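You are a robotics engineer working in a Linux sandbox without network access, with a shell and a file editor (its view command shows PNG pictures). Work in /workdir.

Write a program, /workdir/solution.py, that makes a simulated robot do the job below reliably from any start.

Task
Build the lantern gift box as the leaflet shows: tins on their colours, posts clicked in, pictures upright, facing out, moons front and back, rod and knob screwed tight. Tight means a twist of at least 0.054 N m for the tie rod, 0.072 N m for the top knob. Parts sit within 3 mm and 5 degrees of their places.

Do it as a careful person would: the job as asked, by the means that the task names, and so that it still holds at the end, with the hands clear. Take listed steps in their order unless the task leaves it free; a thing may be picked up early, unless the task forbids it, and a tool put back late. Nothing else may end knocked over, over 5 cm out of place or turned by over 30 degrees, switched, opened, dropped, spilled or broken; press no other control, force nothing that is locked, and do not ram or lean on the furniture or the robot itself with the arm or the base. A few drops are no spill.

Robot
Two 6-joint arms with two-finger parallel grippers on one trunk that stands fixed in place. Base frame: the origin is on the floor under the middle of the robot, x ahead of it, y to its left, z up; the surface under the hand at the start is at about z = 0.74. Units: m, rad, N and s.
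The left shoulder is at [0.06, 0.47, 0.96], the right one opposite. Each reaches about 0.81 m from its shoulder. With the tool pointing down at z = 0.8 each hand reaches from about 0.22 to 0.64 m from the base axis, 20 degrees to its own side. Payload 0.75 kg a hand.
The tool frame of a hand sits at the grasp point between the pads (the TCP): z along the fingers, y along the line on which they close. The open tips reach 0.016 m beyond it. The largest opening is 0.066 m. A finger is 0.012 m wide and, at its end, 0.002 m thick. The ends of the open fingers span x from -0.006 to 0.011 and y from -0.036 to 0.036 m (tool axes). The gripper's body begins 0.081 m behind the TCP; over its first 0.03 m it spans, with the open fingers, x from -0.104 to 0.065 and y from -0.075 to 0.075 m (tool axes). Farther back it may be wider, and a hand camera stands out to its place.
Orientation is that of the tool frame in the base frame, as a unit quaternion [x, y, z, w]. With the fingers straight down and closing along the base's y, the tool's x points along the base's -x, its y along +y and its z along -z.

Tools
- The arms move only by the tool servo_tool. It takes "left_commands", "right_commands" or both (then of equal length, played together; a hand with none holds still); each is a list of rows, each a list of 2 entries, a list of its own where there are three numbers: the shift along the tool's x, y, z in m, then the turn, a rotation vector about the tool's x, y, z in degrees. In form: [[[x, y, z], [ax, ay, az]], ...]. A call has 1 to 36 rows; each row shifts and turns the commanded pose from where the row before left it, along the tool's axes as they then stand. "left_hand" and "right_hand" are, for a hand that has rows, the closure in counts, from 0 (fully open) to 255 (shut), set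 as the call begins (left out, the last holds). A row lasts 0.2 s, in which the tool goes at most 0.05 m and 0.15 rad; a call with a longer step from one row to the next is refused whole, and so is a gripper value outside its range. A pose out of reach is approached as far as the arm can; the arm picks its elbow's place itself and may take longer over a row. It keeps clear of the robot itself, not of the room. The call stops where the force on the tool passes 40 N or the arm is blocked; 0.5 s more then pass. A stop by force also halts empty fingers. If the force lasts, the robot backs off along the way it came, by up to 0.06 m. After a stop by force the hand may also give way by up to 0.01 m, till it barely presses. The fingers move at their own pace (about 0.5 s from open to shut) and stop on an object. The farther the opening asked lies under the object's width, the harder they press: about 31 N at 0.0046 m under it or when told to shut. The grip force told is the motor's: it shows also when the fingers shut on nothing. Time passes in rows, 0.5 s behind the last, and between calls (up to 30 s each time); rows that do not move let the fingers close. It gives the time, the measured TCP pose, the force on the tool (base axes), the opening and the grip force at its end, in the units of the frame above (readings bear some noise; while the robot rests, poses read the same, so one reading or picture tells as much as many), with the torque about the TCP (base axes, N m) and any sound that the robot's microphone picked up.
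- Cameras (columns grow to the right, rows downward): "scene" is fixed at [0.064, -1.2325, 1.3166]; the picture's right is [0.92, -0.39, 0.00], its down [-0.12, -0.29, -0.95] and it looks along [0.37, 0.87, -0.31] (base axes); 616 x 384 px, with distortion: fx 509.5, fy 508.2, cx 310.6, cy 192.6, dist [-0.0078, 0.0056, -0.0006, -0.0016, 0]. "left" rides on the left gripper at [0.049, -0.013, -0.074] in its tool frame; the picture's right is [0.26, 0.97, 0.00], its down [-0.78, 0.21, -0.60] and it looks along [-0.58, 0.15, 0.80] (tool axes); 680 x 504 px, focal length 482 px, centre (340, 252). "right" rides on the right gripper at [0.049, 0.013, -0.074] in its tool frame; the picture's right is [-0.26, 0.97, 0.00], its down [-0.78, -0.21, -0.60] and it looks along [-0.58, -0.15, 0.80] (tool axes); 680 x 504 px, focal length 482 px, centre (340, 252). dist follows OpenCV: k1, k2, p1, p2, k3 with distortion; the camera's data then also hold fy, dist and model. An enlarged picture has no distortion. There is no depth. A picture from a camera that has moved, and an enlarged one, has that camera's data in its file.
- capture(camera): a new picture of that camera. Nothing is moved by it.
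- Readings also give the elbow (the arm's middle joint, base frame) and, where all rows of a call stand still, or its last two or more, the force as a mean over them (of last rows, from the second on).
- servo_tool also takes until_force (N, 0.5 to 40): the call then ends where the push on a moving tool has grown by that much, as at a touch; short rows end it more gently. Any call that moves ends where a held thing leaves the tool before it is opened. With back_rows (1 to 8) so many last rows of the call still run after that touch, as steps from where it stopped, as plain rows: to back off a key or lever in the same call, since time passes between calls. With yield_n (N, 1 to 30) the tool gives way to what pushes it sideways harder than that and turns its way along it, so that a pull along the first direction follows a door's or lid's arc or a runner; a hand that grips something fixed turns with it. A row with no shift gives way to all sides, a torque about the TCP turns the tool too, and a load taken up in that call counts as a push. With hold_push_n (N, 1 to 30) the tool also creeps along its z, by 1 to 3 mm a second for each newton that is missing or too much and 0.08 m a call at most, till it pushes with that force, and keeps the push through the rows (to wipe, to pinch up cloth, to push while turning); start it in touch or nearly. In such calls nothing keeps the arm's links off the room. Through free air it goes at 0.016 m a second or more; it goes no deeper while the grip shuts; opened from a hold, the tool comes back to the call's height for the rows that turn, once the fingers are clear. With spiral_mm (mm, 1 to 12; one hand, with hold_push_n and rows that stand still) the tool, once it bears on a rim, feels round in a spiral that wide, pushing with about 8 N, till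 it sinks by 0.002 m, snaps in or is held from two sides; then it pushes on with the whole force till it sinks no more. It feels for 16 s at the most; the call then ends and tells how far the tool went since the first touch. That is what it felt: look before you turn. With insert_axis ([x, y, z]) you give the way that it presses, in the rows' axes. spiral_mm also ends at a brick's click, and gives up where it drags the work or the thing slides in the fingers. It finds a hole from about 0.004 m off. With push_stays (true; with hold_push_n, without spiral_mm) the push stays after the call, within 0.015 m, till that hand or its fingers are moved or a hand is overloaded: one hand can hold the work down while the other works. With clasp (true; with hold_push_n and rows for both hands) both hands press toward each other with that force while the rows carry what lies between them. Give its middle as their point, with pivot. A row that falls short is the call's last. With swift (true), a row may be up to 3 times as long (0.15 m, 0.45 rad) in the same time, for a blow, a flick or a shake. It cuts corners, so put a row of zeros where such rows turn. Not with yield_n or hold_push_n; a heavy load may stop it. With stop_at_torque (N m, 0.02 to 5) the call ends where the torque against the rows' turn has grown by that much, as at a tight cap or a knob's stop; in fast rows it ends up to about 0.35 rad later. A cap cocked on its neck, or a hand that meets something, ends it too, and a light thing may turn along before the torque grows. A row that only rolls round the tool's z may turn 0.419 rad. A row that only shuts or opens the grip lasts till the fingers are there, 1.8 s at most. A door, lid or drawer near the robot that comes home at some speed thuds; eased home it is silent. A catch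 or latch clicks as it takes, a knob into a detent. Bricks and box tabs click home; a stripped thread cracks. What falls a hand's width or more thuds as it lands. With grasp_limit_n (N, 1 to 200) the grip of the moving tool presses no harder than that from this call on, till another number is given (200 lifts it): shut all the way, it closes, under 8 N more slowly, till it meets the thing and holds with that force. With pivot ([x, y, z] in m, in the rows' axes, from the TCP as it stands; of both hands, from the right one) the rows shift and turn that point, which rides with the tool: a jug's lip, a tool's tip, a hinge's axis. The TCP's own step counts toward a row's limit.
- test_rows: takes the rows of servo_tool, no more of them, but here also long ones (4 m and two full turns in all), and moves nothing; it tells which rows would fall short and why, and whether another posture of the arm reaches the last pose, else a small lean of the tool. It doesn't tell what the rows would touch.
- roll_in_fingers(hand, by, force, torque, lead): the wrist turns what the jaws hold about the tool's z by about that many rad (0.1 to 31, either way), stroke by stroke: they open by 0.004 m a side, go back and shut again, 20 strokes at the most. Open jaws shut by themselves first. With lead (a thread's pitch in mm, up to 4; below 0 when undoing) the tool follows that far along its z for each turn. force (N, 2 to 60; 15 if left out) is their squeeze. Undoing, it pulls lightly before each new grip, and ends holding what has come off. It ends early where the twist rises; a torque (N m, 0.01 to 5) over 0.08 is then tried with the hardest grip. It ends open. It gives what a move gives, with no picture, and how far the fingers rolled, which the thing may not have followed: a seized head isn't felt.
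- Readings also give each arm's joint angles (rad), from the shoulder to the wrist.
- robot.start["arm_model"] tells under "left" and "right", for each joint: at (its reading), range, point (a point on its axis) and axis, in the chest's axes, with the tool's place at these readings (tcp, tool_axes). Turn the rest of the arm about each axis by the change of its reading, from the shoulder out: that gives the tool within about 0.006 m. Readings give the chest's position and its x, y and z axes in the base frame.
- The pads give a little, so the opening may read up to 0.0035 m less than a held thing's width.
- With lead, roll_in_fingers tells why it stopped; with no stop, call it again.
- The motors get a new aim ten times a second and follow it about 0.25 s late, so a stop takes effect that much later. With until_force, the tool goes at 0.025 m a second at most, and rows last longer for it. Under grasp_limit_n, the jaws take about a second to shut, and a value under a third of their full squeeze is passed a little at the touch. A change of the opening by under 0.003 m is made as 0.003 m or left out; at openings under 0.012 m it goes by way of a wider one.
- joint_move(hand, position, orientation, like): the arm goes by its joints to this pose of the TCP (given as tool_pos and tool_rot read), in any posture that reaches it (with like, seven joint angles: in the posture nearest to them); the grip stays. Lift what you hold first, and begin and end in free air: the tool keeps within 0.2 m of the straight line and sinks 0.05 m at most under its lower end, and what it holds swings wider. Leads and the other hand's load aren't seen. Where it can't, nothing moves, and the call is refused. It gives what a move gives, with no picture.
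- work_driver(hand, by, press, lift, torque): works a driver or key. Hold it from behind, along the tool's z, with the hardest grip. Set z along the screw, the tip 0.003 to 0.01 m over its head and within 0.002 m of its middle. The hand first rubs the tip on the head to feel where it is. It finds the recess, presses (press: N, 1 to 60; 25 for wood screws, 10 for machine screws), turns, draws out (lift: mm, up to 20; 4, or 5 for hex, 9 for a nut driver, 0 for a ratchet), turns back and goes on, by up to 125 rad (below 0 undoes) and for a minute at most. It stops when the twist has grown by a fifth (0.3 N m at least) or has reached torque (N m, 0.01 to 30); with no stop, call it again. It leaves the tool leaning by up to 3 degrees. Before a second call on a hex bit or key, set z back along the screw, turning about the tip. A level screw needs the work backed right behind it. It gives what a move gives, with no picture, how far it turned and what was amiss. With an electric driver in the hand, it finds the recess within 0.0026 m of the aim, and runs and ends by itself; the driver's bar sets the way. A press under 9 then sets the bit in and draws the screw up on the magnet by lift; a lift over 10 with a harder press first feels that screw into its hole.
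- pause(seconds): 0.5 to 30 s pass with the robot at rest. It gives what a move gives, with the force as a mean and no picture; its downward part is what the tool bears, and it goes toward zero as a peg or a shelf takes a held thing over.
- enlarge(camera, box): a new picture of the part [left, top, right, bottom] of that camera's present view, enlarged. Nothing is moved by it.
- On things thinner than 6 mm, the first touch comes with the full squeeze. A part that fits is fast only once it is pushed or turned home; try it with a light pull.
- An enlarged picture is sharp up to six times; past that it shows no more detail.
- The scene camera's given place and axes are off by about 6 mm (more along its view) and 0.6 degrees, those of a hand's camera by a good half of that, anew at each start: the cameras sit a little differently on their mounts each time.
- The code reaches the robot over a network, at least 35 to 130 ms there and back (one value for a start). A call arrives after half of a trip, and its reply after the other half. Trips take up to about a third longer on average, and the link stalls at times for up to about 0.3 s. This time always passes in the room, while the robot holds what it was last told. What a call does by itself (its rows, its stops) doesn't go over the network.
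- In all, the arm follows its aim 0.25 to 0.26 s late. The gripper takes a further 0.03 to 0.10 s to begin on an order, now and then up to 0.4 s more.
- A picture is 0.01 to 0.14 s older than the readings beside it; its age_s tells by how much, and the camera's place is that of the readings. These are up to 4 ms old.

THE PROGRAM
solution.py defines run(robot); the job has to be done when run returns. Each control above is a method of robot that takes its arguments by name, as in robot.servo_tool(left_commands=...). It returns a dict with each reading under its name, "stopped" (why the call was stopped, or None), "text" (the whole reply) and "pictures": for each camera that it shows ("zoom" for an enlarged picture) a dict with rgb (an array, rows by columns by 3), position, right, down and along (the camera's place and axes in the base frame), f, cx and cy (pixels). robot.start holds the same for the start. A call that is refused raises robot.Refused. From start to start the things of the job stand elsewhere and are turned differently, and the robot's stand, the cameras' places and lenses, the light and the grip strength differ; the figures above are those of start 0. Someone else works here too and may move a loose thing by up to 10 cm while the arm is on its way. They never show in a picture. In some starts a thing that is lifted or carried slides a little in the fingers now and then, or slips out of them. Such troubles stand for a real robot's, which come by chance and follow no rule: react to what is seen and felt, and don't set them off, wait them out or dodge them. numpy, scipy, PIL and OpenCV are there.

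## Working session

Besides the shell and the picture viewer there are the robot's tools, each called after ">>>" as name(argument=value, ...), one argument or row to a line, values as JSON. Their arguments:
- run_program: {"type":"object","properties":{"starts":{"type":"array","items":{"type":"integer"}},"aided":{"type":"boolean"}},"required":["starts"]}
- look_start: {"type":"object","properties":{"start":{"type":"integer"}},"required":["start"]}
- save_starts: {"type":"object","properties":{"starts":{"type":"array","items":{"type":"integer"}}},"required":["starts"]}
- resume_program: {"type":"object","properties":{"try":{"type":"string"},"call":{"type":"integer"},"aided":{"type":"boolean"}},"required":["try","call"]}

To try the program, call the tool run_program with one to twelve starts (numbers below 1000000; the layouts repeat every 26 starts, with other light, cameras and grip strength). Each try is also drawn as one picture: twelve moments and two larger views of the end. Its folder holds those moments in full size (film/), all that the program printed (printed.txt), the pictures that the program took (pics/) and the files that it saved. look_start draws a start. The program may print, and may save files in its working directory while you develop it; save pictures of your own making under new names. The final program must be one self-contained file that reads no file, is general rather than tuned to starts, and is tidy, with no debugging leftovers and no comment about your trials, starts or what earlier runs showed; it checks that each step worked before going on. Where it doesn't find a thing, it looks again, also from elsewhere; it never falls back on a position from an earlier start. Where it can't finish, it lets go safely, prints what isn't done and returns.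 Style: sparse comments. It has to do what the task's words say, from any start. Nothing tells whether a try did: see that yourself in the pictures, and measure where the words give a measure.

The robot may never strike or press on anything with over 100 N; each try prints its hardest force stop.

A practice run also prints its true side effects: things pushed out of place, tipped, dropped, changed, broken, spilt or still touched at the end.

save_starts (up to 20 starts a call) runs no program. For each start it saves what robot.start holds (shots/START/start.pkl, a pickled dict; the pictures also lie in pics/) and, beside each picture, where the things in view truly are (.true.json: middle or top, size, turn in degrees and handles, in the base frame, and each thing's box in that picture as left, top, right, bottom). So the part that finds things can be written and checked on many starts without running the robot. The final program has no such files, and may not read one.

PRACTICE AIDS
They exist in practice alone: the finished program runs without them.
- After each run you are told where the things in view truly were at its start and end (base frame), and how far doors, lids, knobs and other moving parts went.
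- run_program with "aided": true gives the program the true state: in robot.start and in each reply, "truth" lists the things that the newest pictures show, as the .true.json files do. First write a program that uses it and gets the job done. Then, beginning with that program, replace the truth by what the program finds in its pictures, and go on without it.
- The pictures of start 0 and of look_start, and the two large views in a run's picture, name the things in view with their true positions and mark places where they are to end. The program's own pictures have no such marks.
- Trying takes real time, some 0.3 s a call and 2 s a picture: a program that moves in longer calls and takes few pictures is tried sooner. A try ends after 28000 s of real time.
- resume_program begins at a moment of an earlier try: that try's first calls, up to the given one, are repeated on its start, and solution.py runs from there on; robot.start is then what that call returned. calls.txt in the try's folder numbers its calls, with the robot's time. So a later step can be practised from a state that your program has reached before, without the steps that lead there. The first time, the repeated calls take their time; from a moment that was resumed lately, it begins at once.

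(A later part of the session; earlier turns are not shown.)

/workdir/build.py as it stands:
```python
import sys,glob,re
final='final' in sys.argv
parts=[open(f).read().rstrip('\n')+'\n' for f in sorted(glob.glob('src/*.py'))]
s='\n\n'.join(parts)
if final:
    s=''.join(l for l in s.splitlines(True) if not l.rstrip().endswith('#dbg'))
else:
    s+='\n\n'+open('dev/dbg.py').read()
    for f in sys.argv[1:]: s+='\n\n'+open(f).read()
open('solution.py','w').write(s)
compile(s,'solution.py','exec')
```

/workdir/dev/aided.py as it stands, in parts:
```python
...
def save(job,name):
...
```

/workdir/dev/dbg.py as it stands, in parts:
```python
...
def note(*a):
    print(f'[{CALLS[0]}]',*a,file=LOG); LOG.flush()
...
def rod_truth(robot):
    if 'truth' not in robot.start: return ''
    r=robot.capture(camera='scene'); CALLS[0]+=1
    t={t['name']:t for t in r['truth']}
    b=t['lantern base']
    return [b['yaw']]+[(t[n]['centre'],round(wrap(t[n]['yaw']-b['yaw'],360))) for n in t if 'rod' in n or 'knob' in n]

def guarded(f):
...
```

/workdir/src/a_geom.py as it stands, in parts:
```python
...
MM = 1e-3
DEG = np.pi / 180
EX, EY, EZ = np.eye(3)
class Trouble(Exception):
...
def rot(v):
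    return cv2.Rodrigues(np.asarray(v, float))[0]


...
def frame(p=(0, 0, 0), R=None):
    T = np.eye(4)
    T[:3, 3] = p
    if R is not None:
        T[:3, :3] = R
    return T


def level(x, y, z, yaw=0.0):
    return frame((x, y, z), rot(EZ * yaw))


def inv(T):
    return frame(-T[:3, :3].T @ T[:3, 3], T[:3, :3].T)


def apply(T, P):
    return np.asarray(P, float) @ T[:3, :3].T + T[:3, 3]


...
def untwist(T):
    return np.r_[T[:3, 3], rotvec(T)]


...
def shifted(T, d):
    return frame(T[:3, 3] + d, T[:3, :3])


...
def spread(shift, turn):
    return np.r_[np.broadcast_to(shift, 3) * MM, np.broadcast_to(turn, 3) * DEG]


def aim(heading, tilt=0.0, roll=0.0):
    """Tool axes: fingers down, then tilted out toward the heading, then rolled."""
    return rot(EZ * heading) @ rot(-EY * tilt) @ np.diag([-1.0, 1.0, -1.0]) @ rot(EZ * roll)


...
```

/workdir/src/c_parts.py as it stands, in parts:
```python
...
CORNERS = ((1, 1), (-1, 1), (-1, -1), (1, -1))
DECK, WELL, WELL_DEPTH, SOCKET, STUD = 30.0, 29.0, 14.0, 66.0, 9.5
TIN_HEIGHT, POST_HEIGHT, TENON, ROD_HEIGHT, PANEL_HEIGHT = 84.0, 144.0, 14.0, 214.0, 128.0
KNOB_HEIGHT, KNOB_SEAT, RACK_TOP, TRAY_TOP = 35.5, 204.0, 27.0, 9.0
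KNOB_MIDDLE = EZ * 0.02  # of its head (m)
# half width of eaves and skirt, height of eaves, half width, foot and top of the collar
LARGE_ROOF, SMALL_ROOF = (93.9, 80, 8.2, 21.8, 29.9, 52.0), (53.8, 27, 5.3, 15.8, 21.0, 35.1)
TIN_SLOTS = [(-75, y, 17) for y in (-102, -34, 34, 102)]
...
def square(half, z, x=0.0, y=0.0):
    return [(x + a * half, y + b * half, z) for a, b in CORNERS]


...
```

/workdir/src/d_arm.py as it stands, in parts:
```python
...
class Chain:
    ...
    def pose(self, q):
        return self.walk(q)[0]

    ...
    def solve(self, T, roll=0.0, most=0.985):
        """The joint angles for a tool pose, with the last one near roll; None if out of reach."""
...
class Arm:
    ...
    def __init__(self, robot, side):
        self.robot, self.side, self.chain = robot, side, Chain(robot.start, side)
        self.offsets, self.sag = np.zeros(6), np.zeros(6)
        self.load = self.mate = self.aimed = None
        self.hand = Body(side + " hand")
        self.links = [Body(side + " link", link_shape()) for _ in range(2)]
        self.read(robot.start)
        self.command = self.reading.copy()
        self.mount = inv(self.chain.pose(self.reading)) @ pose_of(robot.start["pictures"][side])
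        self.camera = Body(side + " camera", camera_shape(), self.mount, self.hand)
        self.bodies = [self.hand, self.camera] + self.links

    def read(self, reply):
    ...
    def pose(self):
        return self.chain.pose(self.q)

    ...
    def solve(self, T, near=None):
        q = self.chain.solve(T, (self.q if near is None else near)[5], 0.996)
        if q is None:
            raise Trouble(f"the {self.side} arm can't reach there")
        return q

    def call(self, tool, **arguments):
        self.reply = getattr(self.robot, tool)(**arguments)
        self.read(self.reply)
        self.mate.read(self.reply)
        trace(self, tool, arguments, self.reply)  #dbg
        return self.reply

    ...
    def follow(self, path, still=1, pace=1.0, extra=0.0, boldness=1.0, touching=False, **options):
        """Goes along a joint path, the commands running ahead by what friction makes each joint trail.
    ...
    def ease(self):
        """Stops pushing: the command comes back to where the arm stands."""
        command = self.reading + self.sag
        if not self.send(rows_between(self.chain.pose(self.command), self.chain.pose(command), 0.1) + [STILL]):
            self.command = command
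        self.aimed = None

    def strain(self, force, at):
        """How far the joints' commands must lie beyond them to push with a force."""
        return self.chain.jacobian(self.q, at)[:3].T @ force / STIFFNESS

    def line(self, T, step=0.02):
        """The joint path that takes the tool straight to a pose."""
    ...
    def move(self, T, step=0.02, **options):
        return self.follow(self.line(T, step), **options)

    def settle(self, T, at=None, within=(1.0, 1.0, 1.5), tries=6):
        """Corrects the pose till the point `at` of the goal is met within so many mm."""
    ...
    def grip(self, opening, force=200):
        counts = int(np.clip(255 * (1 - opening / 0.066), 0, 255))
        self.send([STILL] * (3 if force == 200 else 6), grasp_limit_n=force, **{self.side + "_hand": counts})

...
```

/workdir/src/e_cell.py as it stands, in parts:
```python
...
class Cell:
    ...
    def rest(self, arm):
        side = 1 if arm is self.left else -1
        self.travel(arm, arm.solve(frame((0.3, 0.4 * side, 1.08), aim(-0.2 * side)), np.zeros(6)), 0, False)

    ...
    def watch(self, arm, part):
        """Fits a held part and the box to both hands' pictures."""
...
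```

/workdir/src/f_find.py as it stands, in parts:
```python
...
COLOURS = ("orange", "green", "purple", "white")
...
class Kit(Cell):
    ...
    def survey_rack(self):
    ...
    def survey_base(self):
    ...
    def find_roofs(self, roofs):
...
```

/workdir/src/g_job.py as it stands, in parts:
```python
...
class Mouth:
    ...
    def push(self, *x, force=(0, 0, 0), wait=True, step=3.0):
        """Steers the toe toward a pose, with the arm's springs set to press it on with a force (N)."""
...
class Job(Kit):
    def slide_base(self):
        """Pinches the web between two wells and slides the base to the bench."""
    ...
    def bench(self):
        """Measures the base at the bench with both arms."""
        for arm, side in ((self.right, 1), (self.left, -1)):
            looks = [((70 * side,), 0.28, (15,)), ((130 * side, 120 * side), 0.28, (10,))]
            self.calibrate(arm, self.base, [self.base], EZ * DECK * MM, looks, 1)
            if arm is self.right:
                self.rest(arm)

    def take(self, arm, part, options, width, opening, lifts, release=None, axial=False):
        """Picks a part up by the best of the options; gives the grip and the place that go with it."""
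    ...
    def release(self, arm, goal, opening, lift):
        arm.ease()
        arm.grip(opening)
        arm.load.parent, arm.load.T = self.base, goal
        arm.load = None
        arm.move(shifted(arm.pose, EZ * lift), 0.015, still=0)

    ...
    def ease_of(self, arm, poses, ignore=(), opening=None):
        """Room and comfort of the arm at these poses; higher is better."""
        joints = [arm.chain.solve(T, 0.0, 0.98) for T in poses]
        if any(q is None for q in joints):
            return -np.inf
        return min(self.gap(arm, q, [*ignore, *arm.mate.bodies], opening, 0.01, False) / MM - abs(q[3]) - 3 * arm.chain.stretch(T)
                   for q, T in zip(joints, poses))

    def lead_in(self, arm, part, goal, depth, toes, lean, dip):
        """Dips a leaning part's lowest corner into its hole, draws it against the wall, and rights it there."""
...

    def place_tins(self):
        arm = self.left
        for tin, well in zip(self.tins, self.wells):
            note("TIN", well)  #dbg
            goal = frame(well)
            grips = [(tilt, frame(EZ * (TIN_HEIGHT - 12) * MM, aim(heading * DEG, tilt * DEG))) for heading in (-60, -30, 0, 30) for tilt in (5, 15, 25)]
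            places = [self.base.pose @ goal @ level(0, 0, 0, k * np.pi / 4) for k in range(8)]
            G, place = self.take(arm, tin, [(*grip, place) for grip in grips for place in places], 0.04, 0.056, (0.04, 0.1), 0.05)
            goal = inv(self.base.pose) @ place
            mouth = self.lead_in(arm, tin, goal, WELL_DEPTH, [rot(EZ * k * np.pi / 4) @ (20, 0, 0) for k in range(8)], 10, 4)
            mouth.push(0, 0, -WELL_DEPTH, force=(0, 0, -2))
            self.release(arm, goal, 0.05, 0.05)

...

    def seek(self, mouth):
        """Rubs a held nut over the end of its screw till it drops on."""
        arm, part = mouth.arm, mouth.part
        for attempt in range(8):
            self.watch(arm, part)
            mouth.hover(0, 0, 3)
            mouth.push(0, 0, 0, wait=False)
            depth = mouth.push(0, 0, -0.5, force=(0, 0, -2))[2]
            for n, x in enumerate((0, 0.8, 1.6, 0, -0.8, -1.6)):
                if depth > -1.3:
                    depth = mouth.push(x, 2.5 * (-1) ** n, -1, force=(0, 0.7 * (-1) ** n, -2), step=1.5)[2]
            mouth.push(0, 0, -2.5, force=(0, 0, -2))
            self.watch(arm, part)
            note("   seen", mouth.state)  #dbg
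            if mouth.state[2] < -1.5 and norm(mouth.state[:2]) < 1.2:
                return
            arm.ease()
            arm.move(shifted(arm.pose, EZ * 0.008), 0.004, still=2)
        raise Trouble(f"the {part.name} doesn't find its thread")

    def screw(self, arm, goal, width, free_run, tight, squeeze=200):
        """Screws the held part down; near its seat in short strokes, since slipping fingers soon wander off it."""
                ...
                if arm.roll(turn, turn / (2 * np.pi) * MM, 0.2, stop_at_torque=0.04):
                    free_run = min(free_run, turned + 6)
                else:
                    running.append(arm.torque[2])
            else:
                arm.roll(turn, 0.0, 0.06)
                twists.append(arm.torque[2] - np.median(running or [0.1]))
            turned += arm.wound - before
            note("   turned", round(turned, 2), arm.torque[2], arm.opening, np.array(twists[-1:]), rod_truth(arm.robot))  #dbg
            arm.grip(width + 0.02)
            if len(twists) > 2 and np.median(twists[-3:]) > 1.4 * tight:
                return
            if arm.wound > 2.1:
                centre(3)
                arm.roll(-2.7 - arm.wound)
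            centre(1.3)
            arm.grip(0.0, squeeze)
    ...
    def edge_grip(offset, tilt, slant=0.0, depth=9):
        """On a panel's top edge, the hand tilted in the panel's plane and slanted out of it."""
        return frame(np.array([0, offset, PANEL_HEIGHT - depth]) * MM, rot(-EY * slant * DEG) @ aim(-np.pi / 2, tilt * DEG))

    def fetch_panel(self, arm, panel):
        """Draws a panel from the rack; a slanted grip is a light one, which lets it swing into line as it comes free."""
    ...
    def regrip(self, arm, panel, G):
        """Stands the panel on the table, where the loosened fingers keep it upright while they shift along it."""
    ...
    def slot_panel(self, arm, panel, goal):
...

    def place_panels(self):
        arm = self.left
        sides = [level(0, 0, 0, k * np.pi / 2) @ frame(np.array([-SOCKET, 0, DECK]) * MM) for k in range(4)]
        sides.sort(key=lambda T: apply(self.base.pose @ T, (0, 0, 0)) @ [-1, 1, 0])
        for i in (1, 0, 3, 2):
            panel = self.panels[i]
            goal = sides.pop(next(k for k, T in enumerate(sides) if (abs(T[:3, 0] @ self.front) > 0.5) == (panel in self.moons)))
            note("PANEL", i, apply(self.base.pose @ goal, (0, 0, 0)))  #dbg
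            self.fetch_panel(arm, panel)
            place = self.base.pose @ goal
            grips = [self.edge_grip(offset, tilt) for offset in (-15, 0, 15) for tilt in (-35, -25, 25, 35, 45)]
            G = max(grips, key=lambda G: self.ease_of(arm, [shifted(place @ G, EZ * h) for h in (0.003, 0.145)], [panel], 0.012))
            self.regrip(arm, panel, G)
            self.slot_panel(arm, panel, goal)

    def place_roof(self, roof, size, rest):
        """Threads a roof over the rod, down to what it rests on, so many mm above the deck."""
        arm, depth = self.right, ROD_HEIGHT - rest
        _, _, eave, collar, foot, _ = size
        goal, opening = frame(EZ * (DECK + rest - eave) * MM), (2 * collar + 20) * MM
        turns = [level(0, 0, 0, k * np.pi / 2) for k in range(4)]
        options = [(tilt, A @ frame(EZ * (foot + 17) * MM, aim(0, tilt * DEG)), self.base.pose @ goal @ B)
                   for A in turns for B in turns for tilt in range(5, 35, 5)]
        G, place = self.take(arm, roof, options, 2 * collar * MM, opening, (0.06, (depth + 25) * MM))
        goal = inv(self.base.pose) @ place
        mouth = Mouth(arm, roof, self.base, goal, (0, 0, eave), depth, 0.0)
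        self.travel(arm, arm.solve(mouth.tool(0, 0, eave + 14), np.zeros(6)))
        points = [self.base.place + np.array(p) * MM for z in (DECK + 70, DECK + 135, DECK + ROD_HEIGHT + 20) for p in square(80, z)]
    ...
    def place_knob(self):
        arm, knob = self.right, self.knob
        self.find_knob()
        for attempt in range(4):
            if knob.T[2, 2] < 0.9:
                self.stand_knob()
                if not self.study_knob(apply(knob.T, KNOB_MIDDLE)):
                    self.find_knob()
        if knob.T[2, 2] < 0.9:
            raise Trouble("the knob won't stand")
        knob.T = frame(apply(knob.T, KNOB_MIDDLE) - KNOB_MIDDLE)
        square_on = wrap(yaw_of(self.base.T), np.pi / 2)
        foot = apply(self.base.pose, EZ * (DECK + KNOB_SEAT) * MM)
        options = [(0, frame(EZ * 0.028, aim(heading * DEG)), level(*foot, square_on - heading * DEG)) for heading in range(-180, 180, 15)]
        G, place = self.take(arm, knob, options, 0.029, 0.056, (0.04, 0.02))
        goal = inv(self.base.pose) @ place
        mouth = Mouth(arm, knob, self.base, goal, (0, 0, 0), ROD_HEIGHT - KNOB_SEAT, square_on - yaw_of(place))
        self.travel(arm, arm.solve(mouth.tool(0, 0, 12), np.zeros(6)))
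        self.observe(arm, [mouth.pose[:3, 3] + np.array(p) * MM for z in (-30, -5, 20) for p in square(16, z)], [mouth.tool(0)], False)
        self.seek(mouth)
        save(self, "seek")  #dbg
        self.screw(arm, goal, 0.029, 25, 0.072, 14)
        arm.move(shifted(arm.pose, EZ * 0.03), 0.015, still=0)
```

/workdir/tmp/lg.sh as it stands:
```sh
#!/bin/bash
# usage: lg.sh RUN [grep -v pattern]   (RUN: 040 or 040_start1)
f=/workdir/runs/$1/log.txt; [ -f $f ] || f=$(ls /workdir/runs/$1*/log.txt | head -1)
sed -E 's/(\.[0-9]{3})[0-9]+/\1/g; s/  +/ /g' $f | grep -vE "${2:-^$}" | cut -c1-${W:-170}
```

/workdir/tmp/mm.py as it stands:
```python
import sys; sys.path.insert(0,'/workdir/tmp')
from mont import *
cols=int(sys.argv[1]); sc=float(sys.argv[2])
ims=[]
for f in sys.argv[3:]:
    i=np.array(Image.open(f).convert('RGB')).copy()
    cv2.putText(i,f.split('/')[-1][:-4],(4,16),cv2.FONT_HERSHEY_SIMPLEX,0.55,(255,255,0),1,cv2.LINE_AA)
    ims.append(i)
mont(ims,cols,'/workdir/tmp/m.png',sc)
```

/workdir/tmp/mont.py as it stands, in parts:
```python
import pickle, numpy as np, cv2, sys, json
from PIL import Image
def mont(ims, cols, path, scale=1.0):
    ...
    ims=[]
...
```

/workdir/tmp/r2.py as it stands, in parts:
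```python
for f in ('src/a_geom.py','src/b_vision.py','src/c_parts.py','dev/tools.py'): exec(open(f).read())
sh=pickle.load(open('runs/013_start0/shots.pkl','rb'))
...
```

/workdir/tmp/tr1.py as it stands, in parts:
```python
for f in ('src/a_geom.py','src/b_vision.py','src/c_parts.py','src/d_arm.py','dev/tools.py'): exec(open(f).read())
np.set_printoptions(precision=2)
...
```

```bash
cd /workdir; cp -r src tmp/src_bak1; python - <<'E'
p='src/g_job.py'; s=open(p).read()
a=s.index("    def place_tins(self):"); b=s.index("    def seek(self, mouth):")
s=s[:a]+'''    def place_tin(self, i):
        arm, tin, goal = self.left, self.tins[i], frame(self.wells[i])
        grips = [(tilt, frame(EZ * (TIN_HEIGHT - 12) * MM, aim(heading * DEG, tilt * DEG))) for heading in (-60, -30, 0, 30) for tilt in (5, 15, 25)]
        places = [self.base.pose @ goal @ level(0, 0, 0, k * np.pi / 4) for k in range(8)]
        G, place = self.take(arm, tin, [(*grip, place) for grip in grips for place in places], 0.04, 0.056, (0.04, 0.1), 0.05)
        goal = inv(self.base.pose) @ place
        mouth = self.lead_in(arm, tin, goal, WELL_DEPTH, [rot(EZ * k * np.pi / 4) @ (20, 0, 0) for k in range(8)], 10, 4)
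        mouth.push(0, 0, -WELL_DEPTH, force=(0, 0, -2))
        self.watch(arm, tin)
        note("   seen", mouth.state)  #dbg
        self.release(arm, goal, 0.05, 0.05)

    def place_post(self, i):
        arm, post = self.left, self.posts[i]
        a, b = sorted(CORNERS, key=lambda c: -apply(self.base.pose, (*c, 0)) @ [0.2, 1, 0])[i]
        goal = frame(np.array([a * SOCKET, b * SOCKET, DECK - TENON]) * MM)
        grips = [(tilt + h / 3, frame(EZ * h * MM, aim(heading * DEG, tilt * DEG))) for heading in (-90, 0, 90) for tilt in (0, 5, 12, 20, 28) for h in (90, 110, 125)]
        places = [self.base.pose @ goal @ level(0, 0, 0, k * np.pi / 2) for k in range(4)]
        G, place = self.take(arm, post, [(*grip, place) for grip in grips for place in places], 0.018, 0.034, (0.045, 0.08))
        goal = inv(self.base.pose) @ place
        mouth = self.lead_in(arm, post, goal, TENON, square(5.9, 0), 15, 2.4)
        arm.snapped = False
        for force in (8, 13, 18, 23, 28):
            if mouth.push(0, 0, -TENON, force=(0, 0, -force))[2] < -TENON - 4 or arm.snapped:
                break
        note("   snapped", arm.snapped, force, mouth.state)  #dbg
        self.release(arm, goal, 0.034, 0.17 - G[2, 3])
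        if not arm.snapped:
            self.press_home(arm, post)

    def press_home(self, arm, post):
        """Presses on a post's top with the shut fingers till it clicks."""
        top, R = apply(post.pose, EZ * POST_HEIGHT * MM), arm.pose[:3, :3]
        T = frame(top - R @ FINGERTIP, R)
        arm.grip(0.0)
        arm.move(shifted(T, EZ * 0.008), 0.005, still=2)
        arm.settle(shifted(T, EZ * 0.008), top + EZ * 0.008, (1, 1, 3), 4)
        arm.follow(arm.line(T, 0.003), touching=True)
        for force in (8, 14, 20, 26, 32):
            if not arm.snapped and arm.follow([arm.solve(T) + arm.strain(-force * EZ, top)], touching=True):
                break
        note("   pressed", arm.snapped, force, arm.force, untwist(inv(T) @ arm.pose) / spread(1, 1))  #dbg
        arm.ease()
        arm.move(shifted(arm.pose, EZ * 0.025), 0.015, still=0)
        if not arm.snapped:
            raise Trouble("a post doesn't click")

'''+s[b:]
a=s.index("    def place_panels(self):"); b=s.index("    def place_roof(self")
s=s[:a]+'''    def place_panel(self, i):
        arm, panel = self.left, self.panels[i]
        sides = [level(0, 0, 0, k * np.pi / 2) @ frame(np.array([-SOCKET, 0, DECK]) * MM) for k in range(4)]
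        sides = [T for T in sides if (abs(T[:3, 0] @ self.front) > 0.5) == (panel in self.moons)
                 and not any(other.parent is self.base and np.allclose(other.T, T) for other in self.panels)]
        goal = min(sides, key=lambda T: apply(self.base.pose @ T, (0, 0, 0)) @ [-1, 1, 0])
        note("   side", apply(self.base.pose @ goal, (0, 0, 0)))  #dbg
        self.fetch_panel(arm, panel)
        place = self.base.pose @ goal
        grips = [self.edge_grip(offset, tilt) for offset in (-15, 0, 15) for tilt in (-35, -25, 25, 35, 45)]
        G = max(grips, key=lambda G: self.ease_of(arm, [shifted(place @ G, EZ * h) for h in (0.003, 0.145)], [panel], 0.012))
        self.regrip(arm, panel, G)
        self.slot_panel(arm, panel, goal)

'''+s[b:]
s=s.replace("""    def place_roof(self, roof, size, rest):
        \"\"\"Threads a roof over the rod, down to what it rests on, so many mm above the deck.\"\"\"
        arm, depth = self.right, ROD_HEIGHT - rest
""","""    def place_roof(self, roof, size, rest):
        \"\"\"Threads a roof over the rod, down to what it rests on, so many mm above the deck.\"\"\"
        arm, depth = self.right, ROD_HEIGHT - rest
        self.find_roofs([roof])
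""")
s=s.replace('''        save(self, "seek")  #dbg
        self.screw(arm, goal, 0.029, 25, 0.072, 14)''','''        self.screw(arm, goal, 0.029, 36, 0.072, 14)''')
s=s.replace('np.array(twists[-1:]), rod_truth(arm.robot))','np.array(twists[-1:]))')
open(p,'w').write(s)
p='src/d_arm.py'; s=open(p).read()
s=s.replace("        self.load = self.mate = self.aimed = None\n","        self.load = self.mate = self.aimed = None\n        self.snapped = False\n")
s=s.replace("""        self.mate.read(self.reply)
""","""        self.mate.read(self.reply)
        self.snapped |= "snap" in self.reply["text"]
""")
open(p,'w').write(s)
p='src/c_parts.py'; s=open(p).read()
s=s.replace("KNOB_MIDDLE = EZ * 0.02  # of its head (m)\n","KNOB_MIDDLE = EZ * 0.02  # of its head (m)\nFINGERTIP = np.array([0.0033, 0.0, 0.0141])  # in the tool frame (m)\n")
open(p,'w').write(s)
E
cat > src/h_run.py <<'E'
class Lantern(Job):
    done = 0

    def steps(self):
        step = functools.partial
        return [("finding the parts", self.survey), ("the base", self.place_base),
                *[(f"the {colour} tin", step(self.place_tin, i)) for i, colour in enumerate(COLOURS)],
                *[(f"post {i + 1}", step(self.place_post, i)) for i in range(4)],
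                ("the tie rod", self.place_rod),
                *[(f"panel {n + 1}", step(self.place_panel, i)) for n, i in enumerate((1, 0, 3, 2))],
                ("the large roof", step(self.place_roof, self.roofs[0], LARGE_ROOF, 130)),
                ("the small roof", step(self.place_roof, self.roofs[1], SMALL_ROOF, 174)),
                ("the top knob", self.place_knob)]

    def survey(self):
        self.survey_rack()
        self.survey_base()
        self.find_roofs(self.roofs)

    def place_base(self):
        self.slide_base()
        self.bench()

    def build(self):
        for name, step in self.steps()[self.done:]:
            note("STEP", self.done, name)  #dbg
            step()
            self.done += 1
            save(self, f"step{self.done}")  #dbg
        self.rest(self.right)


def run(robot):
    Lantern(robot).build()
E
cat > dev/full.py <<'E'
run=guarded(run)
E
python build.py dev/aided.py dev/full.py; ls -la runs/041_start0/*.pkl; df -h /workdir | tail -1; du -sh runs
```

```text
-rw-r--r-- 1 agent agent 3364318 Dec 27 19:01 runs/041_start0/large.pkl
-rw-r--r-- 1 agent agent 3422254 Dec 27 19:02 runs/041_start0/seek.pkl
-rw-r--r-- 1 agent agent 3418429 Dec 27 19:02 runs/041_start0/small.pkl
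-rw-r--r-- 1 agent agent  174096 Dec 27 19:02 runs/041_start0/trace.pkl
/dev/vda        252G  2.4G   79G   3% /
943M	runs
```

>>> run_program(
  starts=[27,28],
)

```text
start 27: the program ran to its end; ended at 374 s after 211 calls; force stops 0; side effects: none; picture: runs/043_start27/film.png
truly, at the start (base frame, m): lantern base middle [0.52, -0.028, 0.76], turned -99.0 degrees; tea tin middle [0.462, 0.219, 0.799], turned -88.0 degrees; tea tin middle [0.457, 0.355, 0.799], turned -88.0 degrees; tea tin middle [0.465, 0.151, 0.799], turned -88.0 degrees; tea tin middle [0.46, 0.287, 0.799], turned -88.0 degrees; moon panel middle [0.613, 0.327, 0.815], turned -88.0 degrees; blossom panel middle [0.619, 0.192, 0.815], turned -88.0 degrees; moon panel middle [0.676, 0.33, 0.815], turned -88.0 degrees; blossom panel middle [0.681, 0.194, 0.815], turned -88.0 degrees; large roof middle [0.624, -0.258, 0.775], turned -91.0 degrees; small roof middle [0.454, -0.204, 0.766], turned -7.0 degrees; corner post middle [0.534, 0.308, 0.825], turned -88.0 degrees; corner post middle [0.536, 0.256, 0.825], turned -88.0 degrees; corner post middle [0.538, 0.204, 0.825], turned -88.0 degrees; corner post middle [0.54, 0.152, 0.825], turned -88.0 degrees; tie rod middle [0.532, 0.36, 0.852], turned -88.0 degrees
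truly, at the end (base frame, m): lantern base middle [0.288, -0.01, 0.76], turned -92.0 degrees; tea tin middle [0.26, 0.02, 0.8], turned -136.0 degrees; tea tin middle [0.258, -0.037, 0.8], turned -135.0 degrees; tea tin middle [0.316, -0.04, 0.8], turned -137.0 degrees; tea tin middle [0.318, 0.018, 0.8], turned -92.0 degrees; moon panel middle [0.613, 0.327, 0.815], turned -88.0 degrees; blossom panel middle [0.619, 0.192, 0.815], turned -88.0 degrees; moon panel middle [0.676, 0.33, 0.815], turned -88.0 degrees; blossom panel middle [0.681, 0.194, 0.815], turned -88.0 degrees; large roof middle [0.624, -0.258, 0.775], turned -91.0 degrees; small roof middle [0.454, -0.204, 0.766], turned -7.0 degrees; corner post middle [0.534, 0.308, 0.825], turned -88.0 degrees; corner post middle [0.536, 0.256, 0.825], turned -88.0 degrees; corner post middle [0.224, 0.058, 0.83], turned -92.0 degrees; corner post middle [0.356, 0.055, 0.83], turned -92.0 degrees; tie rod middle [0.532, 0.36, 0.852], turned -88.0 degrees
<run_path>.Trouble: the post isn't there

start 28: the program ran to its end; ended at 1634 s after 908 calls; force stops 0; side effects: none; picture: runs/043_start28/film.png
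truly, at the start (base frame, m): lantern base middle [0.49, -0.017, 0.76], turned 10.0 degrees; tea tin middle [0.464, 0.228, 0.799], turned -85.0 degrees; tea tin middle [0.452, 0.364, 0.799], turned -85.0 degrees; tea tin middle [0.471, 0.161, 0.799], turned -85.0 degrees; tea tin middle [0.458, 0.296, 0.799], turned -85.0 degrees; moon panel middle [0.609, 0.345, 0.815], turned -85.0 degrees; blossom panel middle [0.622, 0.209, 0.815], turned -85.0 degrees; moon panel middle [0.672, 0.351, 0.815], turned -85.0 degrees; blossom panel middle [0.684, 0.215, 0.815], turned -85.0 degrees; large roof middle [0.64, -0.245, 0.775], turned -90.0 degrees; small roof middle [0.448, -0.253, 0.766], turned 6.0 degrees; corner post middle [0.531, 0.321, 0.825], turned -85.0 degrees; corner post middle [0.536, 0.269, 0.825], turned -85.0 degrees; corner post middle [0.541, 0.218, 0.825], turned -85.0 degrees; corner post middle [0.546, 0.166, 0.825], turned -85.0 degrees; tie rod middle [0.526, 0.373, 0.852], turned -85.0 degrees
truly, at the end (base frame, m): lantern base middle [0.275, -0.005, 0.76], turned -1.0 degrees; moon panel middle [0.273, -0.071, 0.836], turned -1.0 degrees; moon panel middle [0.276, 0.06, 0.836], turned 179.0 degrees; blossom panel middle [0.209, -0.003, 0.836], turned -91.0 degrees; large roof middle [0.275, -0.006, 0.92], turned -1.0 degrees; small roof middle [0.275, -0.006, 0.958], turned 89.0 degrees; corner post middle [0.207, -0.07, 0.83], turned 89.0 degrees; corner post middle [0.339, -0.073, 0.83], turned 89.0 degrees; corner post middle [0.21, 0.062, 0.83], turned -91.0 degrees; corner post middle [0.342, 0.059, 0.83], turned -91.0 degrees; tie rod middle [0.275, -0.005, 0.879], turned -76.0 degrees; top knob middle [0.275, -0.005, 0.994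], turned 121.0 degrees
```

```bash
cd /workdir; W=200 tmp/lg.sh 043_start27 'push|settle|viewpoint|^ \[|sight|SAVED' | tail -75; ls runs/043_start27/*take*
```

```text
[37] roof large roof (410, 0.942) [ 0.63 -0.25 0.75] -0.330 [-0.17 0.42]
[37] candidate small roof 0.65 [ 0.59 -0.29 0.75] 0
[37] roof small roof (168, 0.613) [ 0.59 -0.29 0.75] -0.320 [0.14 0.25]
[37] STEP 1 the base
[42] pinch 0.016 [2.6 1.37 3.92]
[43] dragged None [ 6.5 4.6 -5.4] [ 7.78 -7.26 -1.96 0.63 0.55 0.39]
[55] STEP 2 the orange tin
[55] choose tin (7, 7.0, 69) pick z [ 0.08 -0.04 -1. ] at [ 0. 0. 72.]
[58] confirm tin (119, 0.875) [-0.54 -0.3 0.23 0.05 -0.01 -0. ]
[61] gripped 38.4 [ 0.43 -0.01 0.32 0. 0.02 -0.01]
[62] lean toward [-0.69 0.72 -0. ]
[66] watch tin [(48, 0.727), (142, 0.767), (184, 1.0), (249, 0.943)] (232, 0.928) [0. 0. 0.] [0. 0. 0.] [ 0.01 -0.29 0.1 0.02 -0.49 -0. ] [-0.24 0.29 0.88 0.07 0.03 0.16] doubt [0.12 0.14 0.15]
[76] watch tin [(25, 0.694), (117, 0.823), (172, 0.966), (217, 0.943)] (197, 0.920) [-2. 0. 1.33] [0. 2. 0.] [ 2.17 0. 0.05 -0.05 -2.67 0. ] [ 0.63 -1.9 -0.01 0.17 0.04 -0.26] doubt [0.23 0.32 0.17]
[76] seen [ -0.75 0.22 -14.17 0.61 0.84 0.37]
[79] STEP 3 the green tin
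[79] choose tin (7, 7.0, 87) pick z [ 0.08 -0.04 -1. ] at [ 0. 0. 72.]
[82] confirm tin (100, 0.813) [-0.33 -0.57 0.36 -0.06 -0.03 0. ]
[85] gripped 38.4 [ 0.13 -0.5 0.11 -0.01 0.02 0.08]
[86] lean toward [-0.69 0.72 0. ]
[90] watch tin [(58, 0.865), (146, 0.772), (104, 0.912), (223, 0.929)] (162, 0.895) [0. 0. 0.] [0. 2. 0.] [ 0.26 -0.56 -0.51 0.13 -0.68 -0.02] [-0.19 -1.5 -0. 0.13 0.06 -0.01] doubt [0.12 0.15 0.21]
[98] watch tin [(24, 0.75), (122, 0.853), (87, 0.878), (243, 0.987)] (111, 0.847) [0. 0. 0.] [0. 0. 0.] [ 0.23 -0.14 -0.27 -0.06 -1.46 0. ] [-0.09 -0.44 -0.11 0.33 -0.04 -0.08] doubt [0.25 0.27 0.16]
[98] seen [ -1.02 0.55 -14.43 0.41 1.66 0.23]
[101] STEP 4 the purple tin
[101] choose tin (8, 7.0, 80) pick z [ 0.08 -0.04 -1. ] at [ 0. 0. 72.]
[104] confirm tin (111, 0.834) [ 0.11 0.18 0.12 0.34 -0.11 0. ]
[109] gripped 38.4 [ 0.33 -0.33 0.8 -0.08 0.05 -0.11]
[110] lean toward [0.03 1. 0. ]
[114] watch tin [(77, 0.719), (142, 0.784), (478, 0.979), (202, 0.943)] (555, 0.932) [0. 0. 0.] [0. 0. 0.] [ 0.17 -0.75 0.11 -0.13 -0.57 0.01] [ 0.46 -0.6 0. 0.02 0.13 0.08] doubt [0.1 0.12 0.12]
[124] watch tin [(48, 0.774), (125, 0.874), (486, 0.979), (150, 0.877)] (534, 0.956) [0. 0. 0.] [0. 0. 0.] [ 0.14 -0.04 0.11 -0.15 -1.44 0.01] [ 0.94 -0.21 -0.36 0.07 0.1 0.26] doubt [0.26 0.13 0.11]
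[124] seen [ -1.25 -1.45 -14.12 -1.23 0.4 -0.27]
[127] STEP 5 the white tin
[127] choose tin (14, 7.0, 46) pick z [ 0.09 0.01 -1. ] at [ 0. 0. 72.]
[130] confirm tin (121, 0.923) [-0.57 -0.3 0.76 0.02 0.13 -0. ]
[136] gripped 38.6 [-0.11 -0.45 -0.57 0.06 -0.05 -0.19]
[137] lean toward [ 0.72 0.69 -0. ]
[142] watch tin [(94, 0.930), (167, 0.869), (293, 0.970), (78, 0.951)] (387, 0.960) [ 0. -2. 0.] [0. 0. 0.] [ 0.43 -0.97 0.6 0.01 -0.27 -0. ] [0.35 0.47 0.36 0.08 0.01 0.07] doubt [0.15 0.1 0.17]
[152] watch tin [(53, 0.803), (72, 0.441), (281, 0.979), (41, 0.482)] (334, 0.946) [ 0. -6. 0.] [0. 0. 0.] [-0.33 -0.02 0.07 0.34 -0.29 -0.03] [-0.26 -0.15 0.07 0.05 0.01 -0. ] doubt [0.23 0.17 0.24]
[152] seen [-0.6 -0.38 -8.05 -0.22 0.56 -0.18]
[155] STEP 6 post 1
[155] choose post (45, 7.0, 110) pick z [ 0. -0.09 -1. ] at [ 0. 0. 90.]
[158] confirm post (151, 0.740) [-0.7 -1.71 -0.2 -0.18 0.03 0.27]
[165] gripped 17.1 [-0.01 0.1 -0.04 -0.02 -0.01 -0. ]
[166] lean toward [-0.69 0.72 0. ]
[170] watch post [(82, 0.398), (204, 0.507), (454, 0.976), (125, 0.874)] (536, 0.798) [ 0. 0. -1.33] [-2. 0. 0.] [-1.42 0.27 -0.95 0.88 1.51 -0.8 ] [ 1.75 0.93 -0.37 0.11 -0. 0.04] doubt [0.11 0.18 0.
[178] left servo_tool heard: snap
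[178] snapped True 13 [ 1.1 -1.01 -14.21 -0.37 -0.24 -0.3 ]
[181] STEP 7 post 2
[181] choose post (37, 7.0, 156) pick z [-0. 0. -1.] at [ 0. 0. 90.]
[184] confirm post (170, 0.779) [-0.04 -0.94 -0.35 0.03 -0.19 0.93]
[191] gripped 17.1 [ 0.08 0.18 -0.07 -0.24 0.24 -0.02]
[192] lean toward [-0.69 0.72 0. ]
[196] watch post [(163, 0.670), (166, 0.445), (376, 0.956), (245, 0.914)] (581, 0.816) [0. 2. 0.] [0. 0. 0.] [-2.23 0.22 -2.44 0.18 0.45 0.61] [-0.28 0.06 0.58 0.19 0.22 -0.11] doubt [0.13 0.21 0.32]
[205] left servo_tool heard: snap
[205] snapped True 13 [ -0.47 -0.4 -14.23 -0.33 0.48 -0.37]
[208] STEP 8 post 3
[208] choose post (74, 7.0, 18) pick z [-0.02 0.34 -0.94] at [ 0. 0. 90.]
[211] confirm post (104, 0.477) [-0.43 1.17 -0.45 -0.02 0.05 -0.44]
[211] CRASH Traceback (most recent call last):
 File "solution.py", line 1960, in run
 try: f(robot)
 ~^^^^^^^
 File "solution.py", line 1925, in run
 Lantern(robot).build()
 ~~~~~~~~~~~~~~~~~~~~^^
 File "solution.py", line 1918, in build
 step()
 ~~~~^^
 File "solution.py", line 1600, in place_post
 G, place = self.take(arm, post, [(*grip, place) for grip in grips for place in places], 0.018, 0.034, (0.045, 0.08))
 ~~~~~~~~~^^^^^^^^^^^^^^^^^^^^^^^^^^^^^^^^^^^^^^^^^^^^^^^^^^^^^^^^^^^^^^^^^^^^^^^^^^^^^^^^^^^^^^^^^^^^^^^^
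 File "solution.py", line 1518, in take
 raise Trouble(f"the {part.name} isn't there")
<run_path>.Trouble: the post isn't there

[211] END real 200
runs/043_start27/s0058_21_take.jpg
runs/043_start27/s0082_26_take.jpg
runs/043_start27/s0104_31_take.jpg
runs/043_start27/s0130_36_take.jpg
runs/043_start27/s0158_41_take.jpg
runs/043_start27/s0184_44_take.jpg
runs/043_start27/s0211_47_take.jpg
```

```bash
cd /workdir; W=150 tmp/lg.sh 043_start28 'push|settle|viewpoint|^ \[|sight|SAVED|watch|slide|lean|inspect|spot|lifted' | tail -190
```

```text
[0] STEP 0 finding the parts
[3] mount left [-1.07 2.04 1.74 -0.12 0.09 -0.12] (158, 0.940)
[3] candidate rack 0.61 [0.53 0.26 0.74] 0
[11] mount left [-1.13 2. 1.77 -0.14 0.12 -0.12] (827, 0.978)
[12] tally ('orange', 'green', 'purple') [[0.0, 0.0, 0.0, 1.0], [0.0, 0.5, 0.0, 0.0], [0.0, 0.0, 1.0, 0.0]] [3. 4. 4. 4.]
[13] tally ['blue'] [[0.0, 0.98, 0.0, 0.98]] [13. 11. 12. 9.]
[16] mount right [-1.09 2.94 -2.23 0.27 -0.17 0.17] (161, 1.0)
[16] candidate base 0.8 [ 0.51 -0.05 0.74] 5
[24] mount right [-1.07 3. -2.23 0.3 -0.18 0.16] (798, 0.985)
[25] tally ('orange', 'green', 'purple') [[0.0, 0.0, 0.0, 1.0], [0.0, 0.0, 1.0, 0.0], [0.0, 1.0, 0.0, 0.0]] [4. 4. 4. 4.]
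[35] candidate large roof 0.74 [ 0.65 -0.24 0.75] 0
[35] roof large roof (432, 0.966) [ 0.65 -0.24 0.75] 0.422 [-0. -0.]
[35] candidate small roof 0.82 [ 0.46 -0.25 0.75] 5
[35] roof small roof (376, 0.822) [ 0.45 -0.25 0.75] 6.475 [-0.02 0.02]
[35] STEP 1 the base
[47] pinch 0.016 [ 3.87 5.08 -0.86]
[48] dragged None [-2.3 -9. -0.1] [-3.11 -5.65 -0.17 0.45 -0.46 0.19]
[60] STEP 2 the orange tin
[60] choose tin (7, 7.0, 56) pick z [ 0.08 -0.03 -1. ] at [ 0. 0. 72.]
[63] confirm tin (112, 0.823) [-0.47 0.21 0.44 0.12 0.09 -0. ]
[66] gripped 38.4 [-0.01 0.13 0.03 0.15 -0.04 0.04]
[80] seen [ -0.55 0.7 -14.11 0.17 0.5 0.05]
[83] STEP 3 the green tin
[83] choose tin (10, 7.0, 69) pick z [ 0.08 -0.03 -1. ] at [ 0. 0. 72.]
[86] confirm tin (106, 0.791) [-0.03 0.02 0.89 -0.15 0.13 -0. ]
[94] gripped 38.4 [-1.46 -0.07 -0.02 0.01 -0.35 0.02]
[109] seen [ -1.03 -1.02 -13.95 -1.06 0.45 0.42]
[112] STEP 4 the purple tin
[112] choose tin (6, 7.0, 87) pick z [ 0.08 -0.03 -1. ] at [ 0. 0. 72.]
[115] confirm tin (104, 0.781) [ 0.04 0.11 0.67 -0.04 0.01 0. ]
[121] gripped 38.4 [ 0.05 -0.48 0.1 -0.01 0.01 0.09]
[136] seen [ -0.87 0.77 -13.86 1.33 2.78 -0.04]
[139] STEP 5 the white tin
[139] choose tin (11, 7.0, 86) pick z [ 0.09 0.01 -1. ] at [ 0. 0. 72.]
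[142] confirm tin (117, 0.854) [-0. -0.05 1.5 0.02 0.06 -0. ]
[146] gripped 38.699 [ 0.43 0.36 0.57 -0.11 0.04 -0.1 ]
[159] seen [ -0.78 -0.47 -13.83 -0.57 1.06 0.1 ]
[162] STEP 6 post 1
[162] choose post (45, 7.0, 114) pick z [ 0.01 -0.09 -1. ] at [ 0. 0. 90.]
[165] confirm post (131, 0.648) [ 1.46 -1.22 -0.05 -0.23 -0.07 0.55]
[171] gripped 17.3 [ 0.16 0.23 -0.07 -0.03 0.1 0.04]
[182] left servo_tool heard: snap
[182] snapped True 13 [ -0.04 -1.52 -13.62 -0.35 -0.16 -0.07]
[185] STEP 7 post 2
[185] choose post (37, 7.0, 156) pick z [ 0. 0. -1.] at [ 0. 0. 90.]
[188] confirm post (149, 0.680) [ 0.72 -0.94 -0.12 -0.02 0.05 0.39]
[192] gripped 17.0 [-0.05 0.14 -0.28 -0.04 -0.02 -0. ]
[206] left servo_tool heard: snap
[206] snapped True 13 [ -0.21 0.31 -14.48 0.26 0.02 -0.05]
[209] STEP 8 post 3
[209] choose post (68, 7.0, 21) pick z [-0.03 0.34 -0.94] at [ 0. 0. 90.]
[212] confirm post (114, 0.578) [-0.57 1.14 -0.71 -0.12 0.14 0.32]
[218] gripped 17.3 [ 0.34 -0.08 0.07 -0.3 0.16 0.24]
[246] left servo_tool heard: snap
[246] snapped True 18 [ -1.74 -2.9 -13.29 0.09 1.28 -0.54]
[249] STEP 9 post 4
[249] choose post (64, 7.0, 99) pick z [-0.01 0.09 -1. ] at [ 0. 0. 125.]
[252] confirm post (153, 0.746) [-0.42 0.29 -0.03 0.02 0.13 0.15]
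[257] gripped 17.3 [ 0.2 -0.42 -0.33 0.12 0.05 0.12]
[268] left servo_tool heard: snap
[268] snapped True 13 [ -0.88 -0.49 -12.13 -0.43 0.09 -0.21]
[271] STEP 10 the tie rod
[271] choose rod (57, 7.0, 46) pick z [ 0. 0. -1.] at [ 0. 0. 150.]
[274] confirm rod (74, 0.902) [ 0.23 0.44 0.3 0.08 0.1 -0. ]
[278] gripped 10.9 [-0.37 -0.44 1. 0.11 -0.19 -0.03]
[294] seen [-0.27 0.1 -3.98 0.03 0.01 0.19]
[295] turned 3.73 0.12 0.010 []
[302] turned 9.12 0.11 0.010 []
[308] turned 14.52 0.09 0.010 []
[314] turned 19.9 0.11 0.010 []
[322] turned 25.28 0.11 0.010 []
[328] turned 30.66 0.07 0.010 []
[335] turned 32.99 0.09 0.010 []
[340] turned 33.43 0.08 0.010 [-0.03]
[346] turned 33.88 0.08 0.010 [-0.03]
[351] turned 34.33 0.09 0.010 [-0.02]
[357] turned 34.77 0.11 0.010 [0.]
[361] turned 35.21 0.12 0.010 [0.01]
[366] turned 35.66 0.1 0.010 [-0.01]
[375] turned 36.11 0.09 0.010 [-0.02]
[380] turned 36.55 0.07 0.010 [-0.04]
[386] turned 37.0 0.09 0.010 [-0.02]
[390] turned 37.43 0.15 0.010 [0.04]
[395] turned 37.88 0.23 0.010 [0.12]
[401] turned 38.32 0.16 0.010 [0.05]
[408] turned 38.75 0.15 0.010 [0.04]
[414] turned 39.19 0.15 0.010 [0.04]
[419] turned 39.63 0.16 0.010 [0.05]
[424] turned 40.07 0.17 0.010 [0.06]
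[429] turned 40.51 0.25 0.010 [0.14]
[435] turned 40.94 0.16 0.010 [0.05]
[440] turned 41.38 0.18 0.010 [0.07]
[446] turned 41.82 0.15 0.010 [0.04]
[453] turned 42.26 0.21 0.010 [0.1]
[459] turned 42.7 0.22 0.010 [0.11]
[461] STEP 11 panel 1
[461] side [ 0.28 -0.07 0.77]
[461] choose panel (11, 7.0, 88) pick z [ 0.04 -0.42 -0.91] at [ 0. 20. 119.]
[464] confirm panel (101, 0.696) [-2.49 1.95 -0.43 0.26 -0.12 0.6 ]
[469] gripped 1.9 [ 0.3 0.31 0.58 -0.13 0.02 0.08]
[470] grip 20 25 0
[495] seen [ -1.03 1.3 -13.46 0.16 1.85 0.23]
[503] seen [ -0.6 0.99 -128.1 0.5 0.2 -0.5 ]
[506] STEP 12 panel 2
[506] side [ 0.34 -0. 0.77]
[506] choose panel (12, 7.0, 90) pick z [ 0.06 -0.57 -0.82] at [ 0. 20. 119.]
[509] confirm panel (136, 1.0) [ 1.08 -1.08 0.03 -0.16 -0.05 0.01]
[514] gripped 1.9 [ 0.19 -0.24 0.58 0.24 0.02 0.05]
[515] grip 20 35 0
[541] seen [ 0.32 -0.63 -9.99 -0.65 1.26 -0.5 ]
[549] seen [ -0.28 -0.38 -125.34 -0.13 0.22 -0.38]
[552] STEP 13 panel 3
[552] side [0.28 0.06 0.77]
[552] choose panel (34, 7.0, 88) pick z [ 0.18 -0.41 -0.9 ] at [ 0. 40. 119.]
[555] confirm panel (84, 0.626) [ 2. -1.1 -0.03 -0.21 0.21 -0.09]
[563] gripped 3.5 [-1.29 0.65 -1.24 -0.17 0.08 -0.36]
[564] grip 40 25 9
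[591] seen [-3.87 -2.46 -8.84 -0.54 4.35 -0.4 ]
[603] seen [ 0.53 -0.11 -10.96 0.01 1. 0.26]
[611] seen [ 0.51 0.25 -123.77 -0.12 -0.47 0.04]
[614] STEP 14 panel 4
[614] side [ 0.21 -0. 0.77]
[614] choose panel (47, 7.0, 73) pick z [ 0.18 -0.69 -0.7 ] at [ 0. 40. 119.]
[617] confirm panel (69, 0.534) [ 3.94 -3.3 0.02 0.15 0.04 -0.43]
[620] gripped 3.8 [ 1.44 -0.16 1.81 0.08 0.1 -0.48]
[621] grip 40 45 9
[643] seen [ 0.97 -0.16 -11.36 -0.81 0.48 -0.37]
[651] seen [ 0.27 -1.27 -125.84 0.03 0.1 -0.09]
[654] STEP 15 the large roof
[658] candidate large roof 0.74 [ 0.65 -0.24 0.75] 0
[658] roof large roof (401, 0.932) [ 0.65 -0.24 0.75] 0.343 [-0.09 0.12]
[658] choose large roof (28, 7.0, 8) pick z [ 0.34 0. -0.94] at [ 0. 0. 46.9]
[661] confirm large roof (243, 0.815) [ 0.41 -0.19 -0.05 0.22 -0.05 0.08]
[666] gripped 43.499 [-0.49 -0.17 -0.14 0.07 -0.09 0.15]
[689] seen [ -0.4 0.48 -83.38 0.25 0.29 0.4 ]
[692] STEP 16 the small roof
[696] candidate small roof 0.79 [ 0.45 -0.25 0.75] 10
[696] roof small roof (356, 0.789) [ 0.45 -0.25 0.75] 6.453 [-0.08 0.22]
[696] choose small roof (10, 7.0, 48) pick z [ 0.08 0.01 -1. ] at [ 0. 0. 38.]
[699] confirm small roof (243, 0.855) [ 0.22 -0.25 0.62 0.14 -0.11 0.03]
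[703] gripped 31.0 [ 0.01 -0.38 0.2 0.09 -0. 0.21]
[718] seen [ -0.35 4.16 -40.44 0.46 0.39 0.24]
[721] STEP 17 the top knob
[725] candidate knob 0.62 [ 0.49 -0.38 0.76] 120
[729] candidate knob 0.97 [ 0.48 -0.37 0.74] 0
[729] knob 146 0.784 [ 0.48 -0.37 0.76] [-0.11 -0.99 -0.02] [147, 146, 61, 53, 46, 45, 44, 40, 37, 36, 35, 34, 29]
[729] choose knob (22, np.float64(6.4), 33) pick z [ 0.09 0.77 -0.63] at [-5.79 0. 26.89]
[732] confirm knob (63, 0.611) [ 0.49 0.74 0.23 0.15 0.01 -0. ]
[736] gripped 26.9 [ 0.65 0.44 0.1 -0.09 0.17 0.45]
[748] candidate knob 0.98 [ 0.31 -0.34 0.74] 0
[748] knob 109 0.592 [ 0.31 -0.35 0.76] [ 0.01 -0.01 1. ] [109, 65, 65, 55, 47, 45, 44, 43, 38, 36, 34, 32, 27]
[748] choose knob (10, 7.0, 23) pick z [ 0. 0. -1.] at [ 0. 0. 28.]
[751] confirm knob (81, 0.801) [ 0.03 0.01 -0.37 -0.02 0.14 0. ]
[755] gripped 26.9 [ 0.84 0.18 0.56 -0.02 0.14 -0.09]
[768] seen [-0.48 0.81 -3.13 0.04 0.29 -0.26]
[769] turned 1.43 0.08 0.026 []
[776] turned 6.81 0.11 0.027 []
[784] turned 12.19 0.07 0.027 []
[790] turned 17.57 0.06 0.027 []
[795] turned 22.95 0.06 0.027 []
[801] turned 28.34 0.09 0.027 []
[807] turned 33.73 0.08 0.026 []
[814] turned 35.99 0.09 0.027 []
[821] turned 36.43 0.08 0.027 [0.]
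[826] turned 36.87 0.08 0.027 [0.]
[832] turned 37.31 0.05 0.027 [-0.03]
[837] turned 37.75 0.09 0.027 [0.01]
[843] turned 38.19 0.1 0.026 [0.02]
[847] turned 38.64 0.09 0.027 [0.01]
[857] turned 39.08 0.09 0.027 [0.01]
[863] turned 39.52 0.12 0.027 [0.04]
[869] turned 39.96 0.11 0.027 [0.03]
[876] turned 40.41 0.09 0.027 [0.01]
[881] turned 40.85 0.07 0.027 [-0.01]
[888] turned 41.3 0.07 0.027 [-0.01]
[893] turned 41.74 0.08 0.027 [0.]
[898] turned 42.18 0.28 0.027 [0.2]
[905] turned 42.62 0.2 0.027 [0.12]
[908] END real 929
```

```bash
cd /workdir; R=runs/043_start27; python tmp/mm.py 3 0.9 $R/s0211_47_take.jpg $R/s0170_*watch.jpg $R/s0152_*watch.jpg $(ls $R/s0037*roof.jpg | tail -1)
```

```text
(no output)
```

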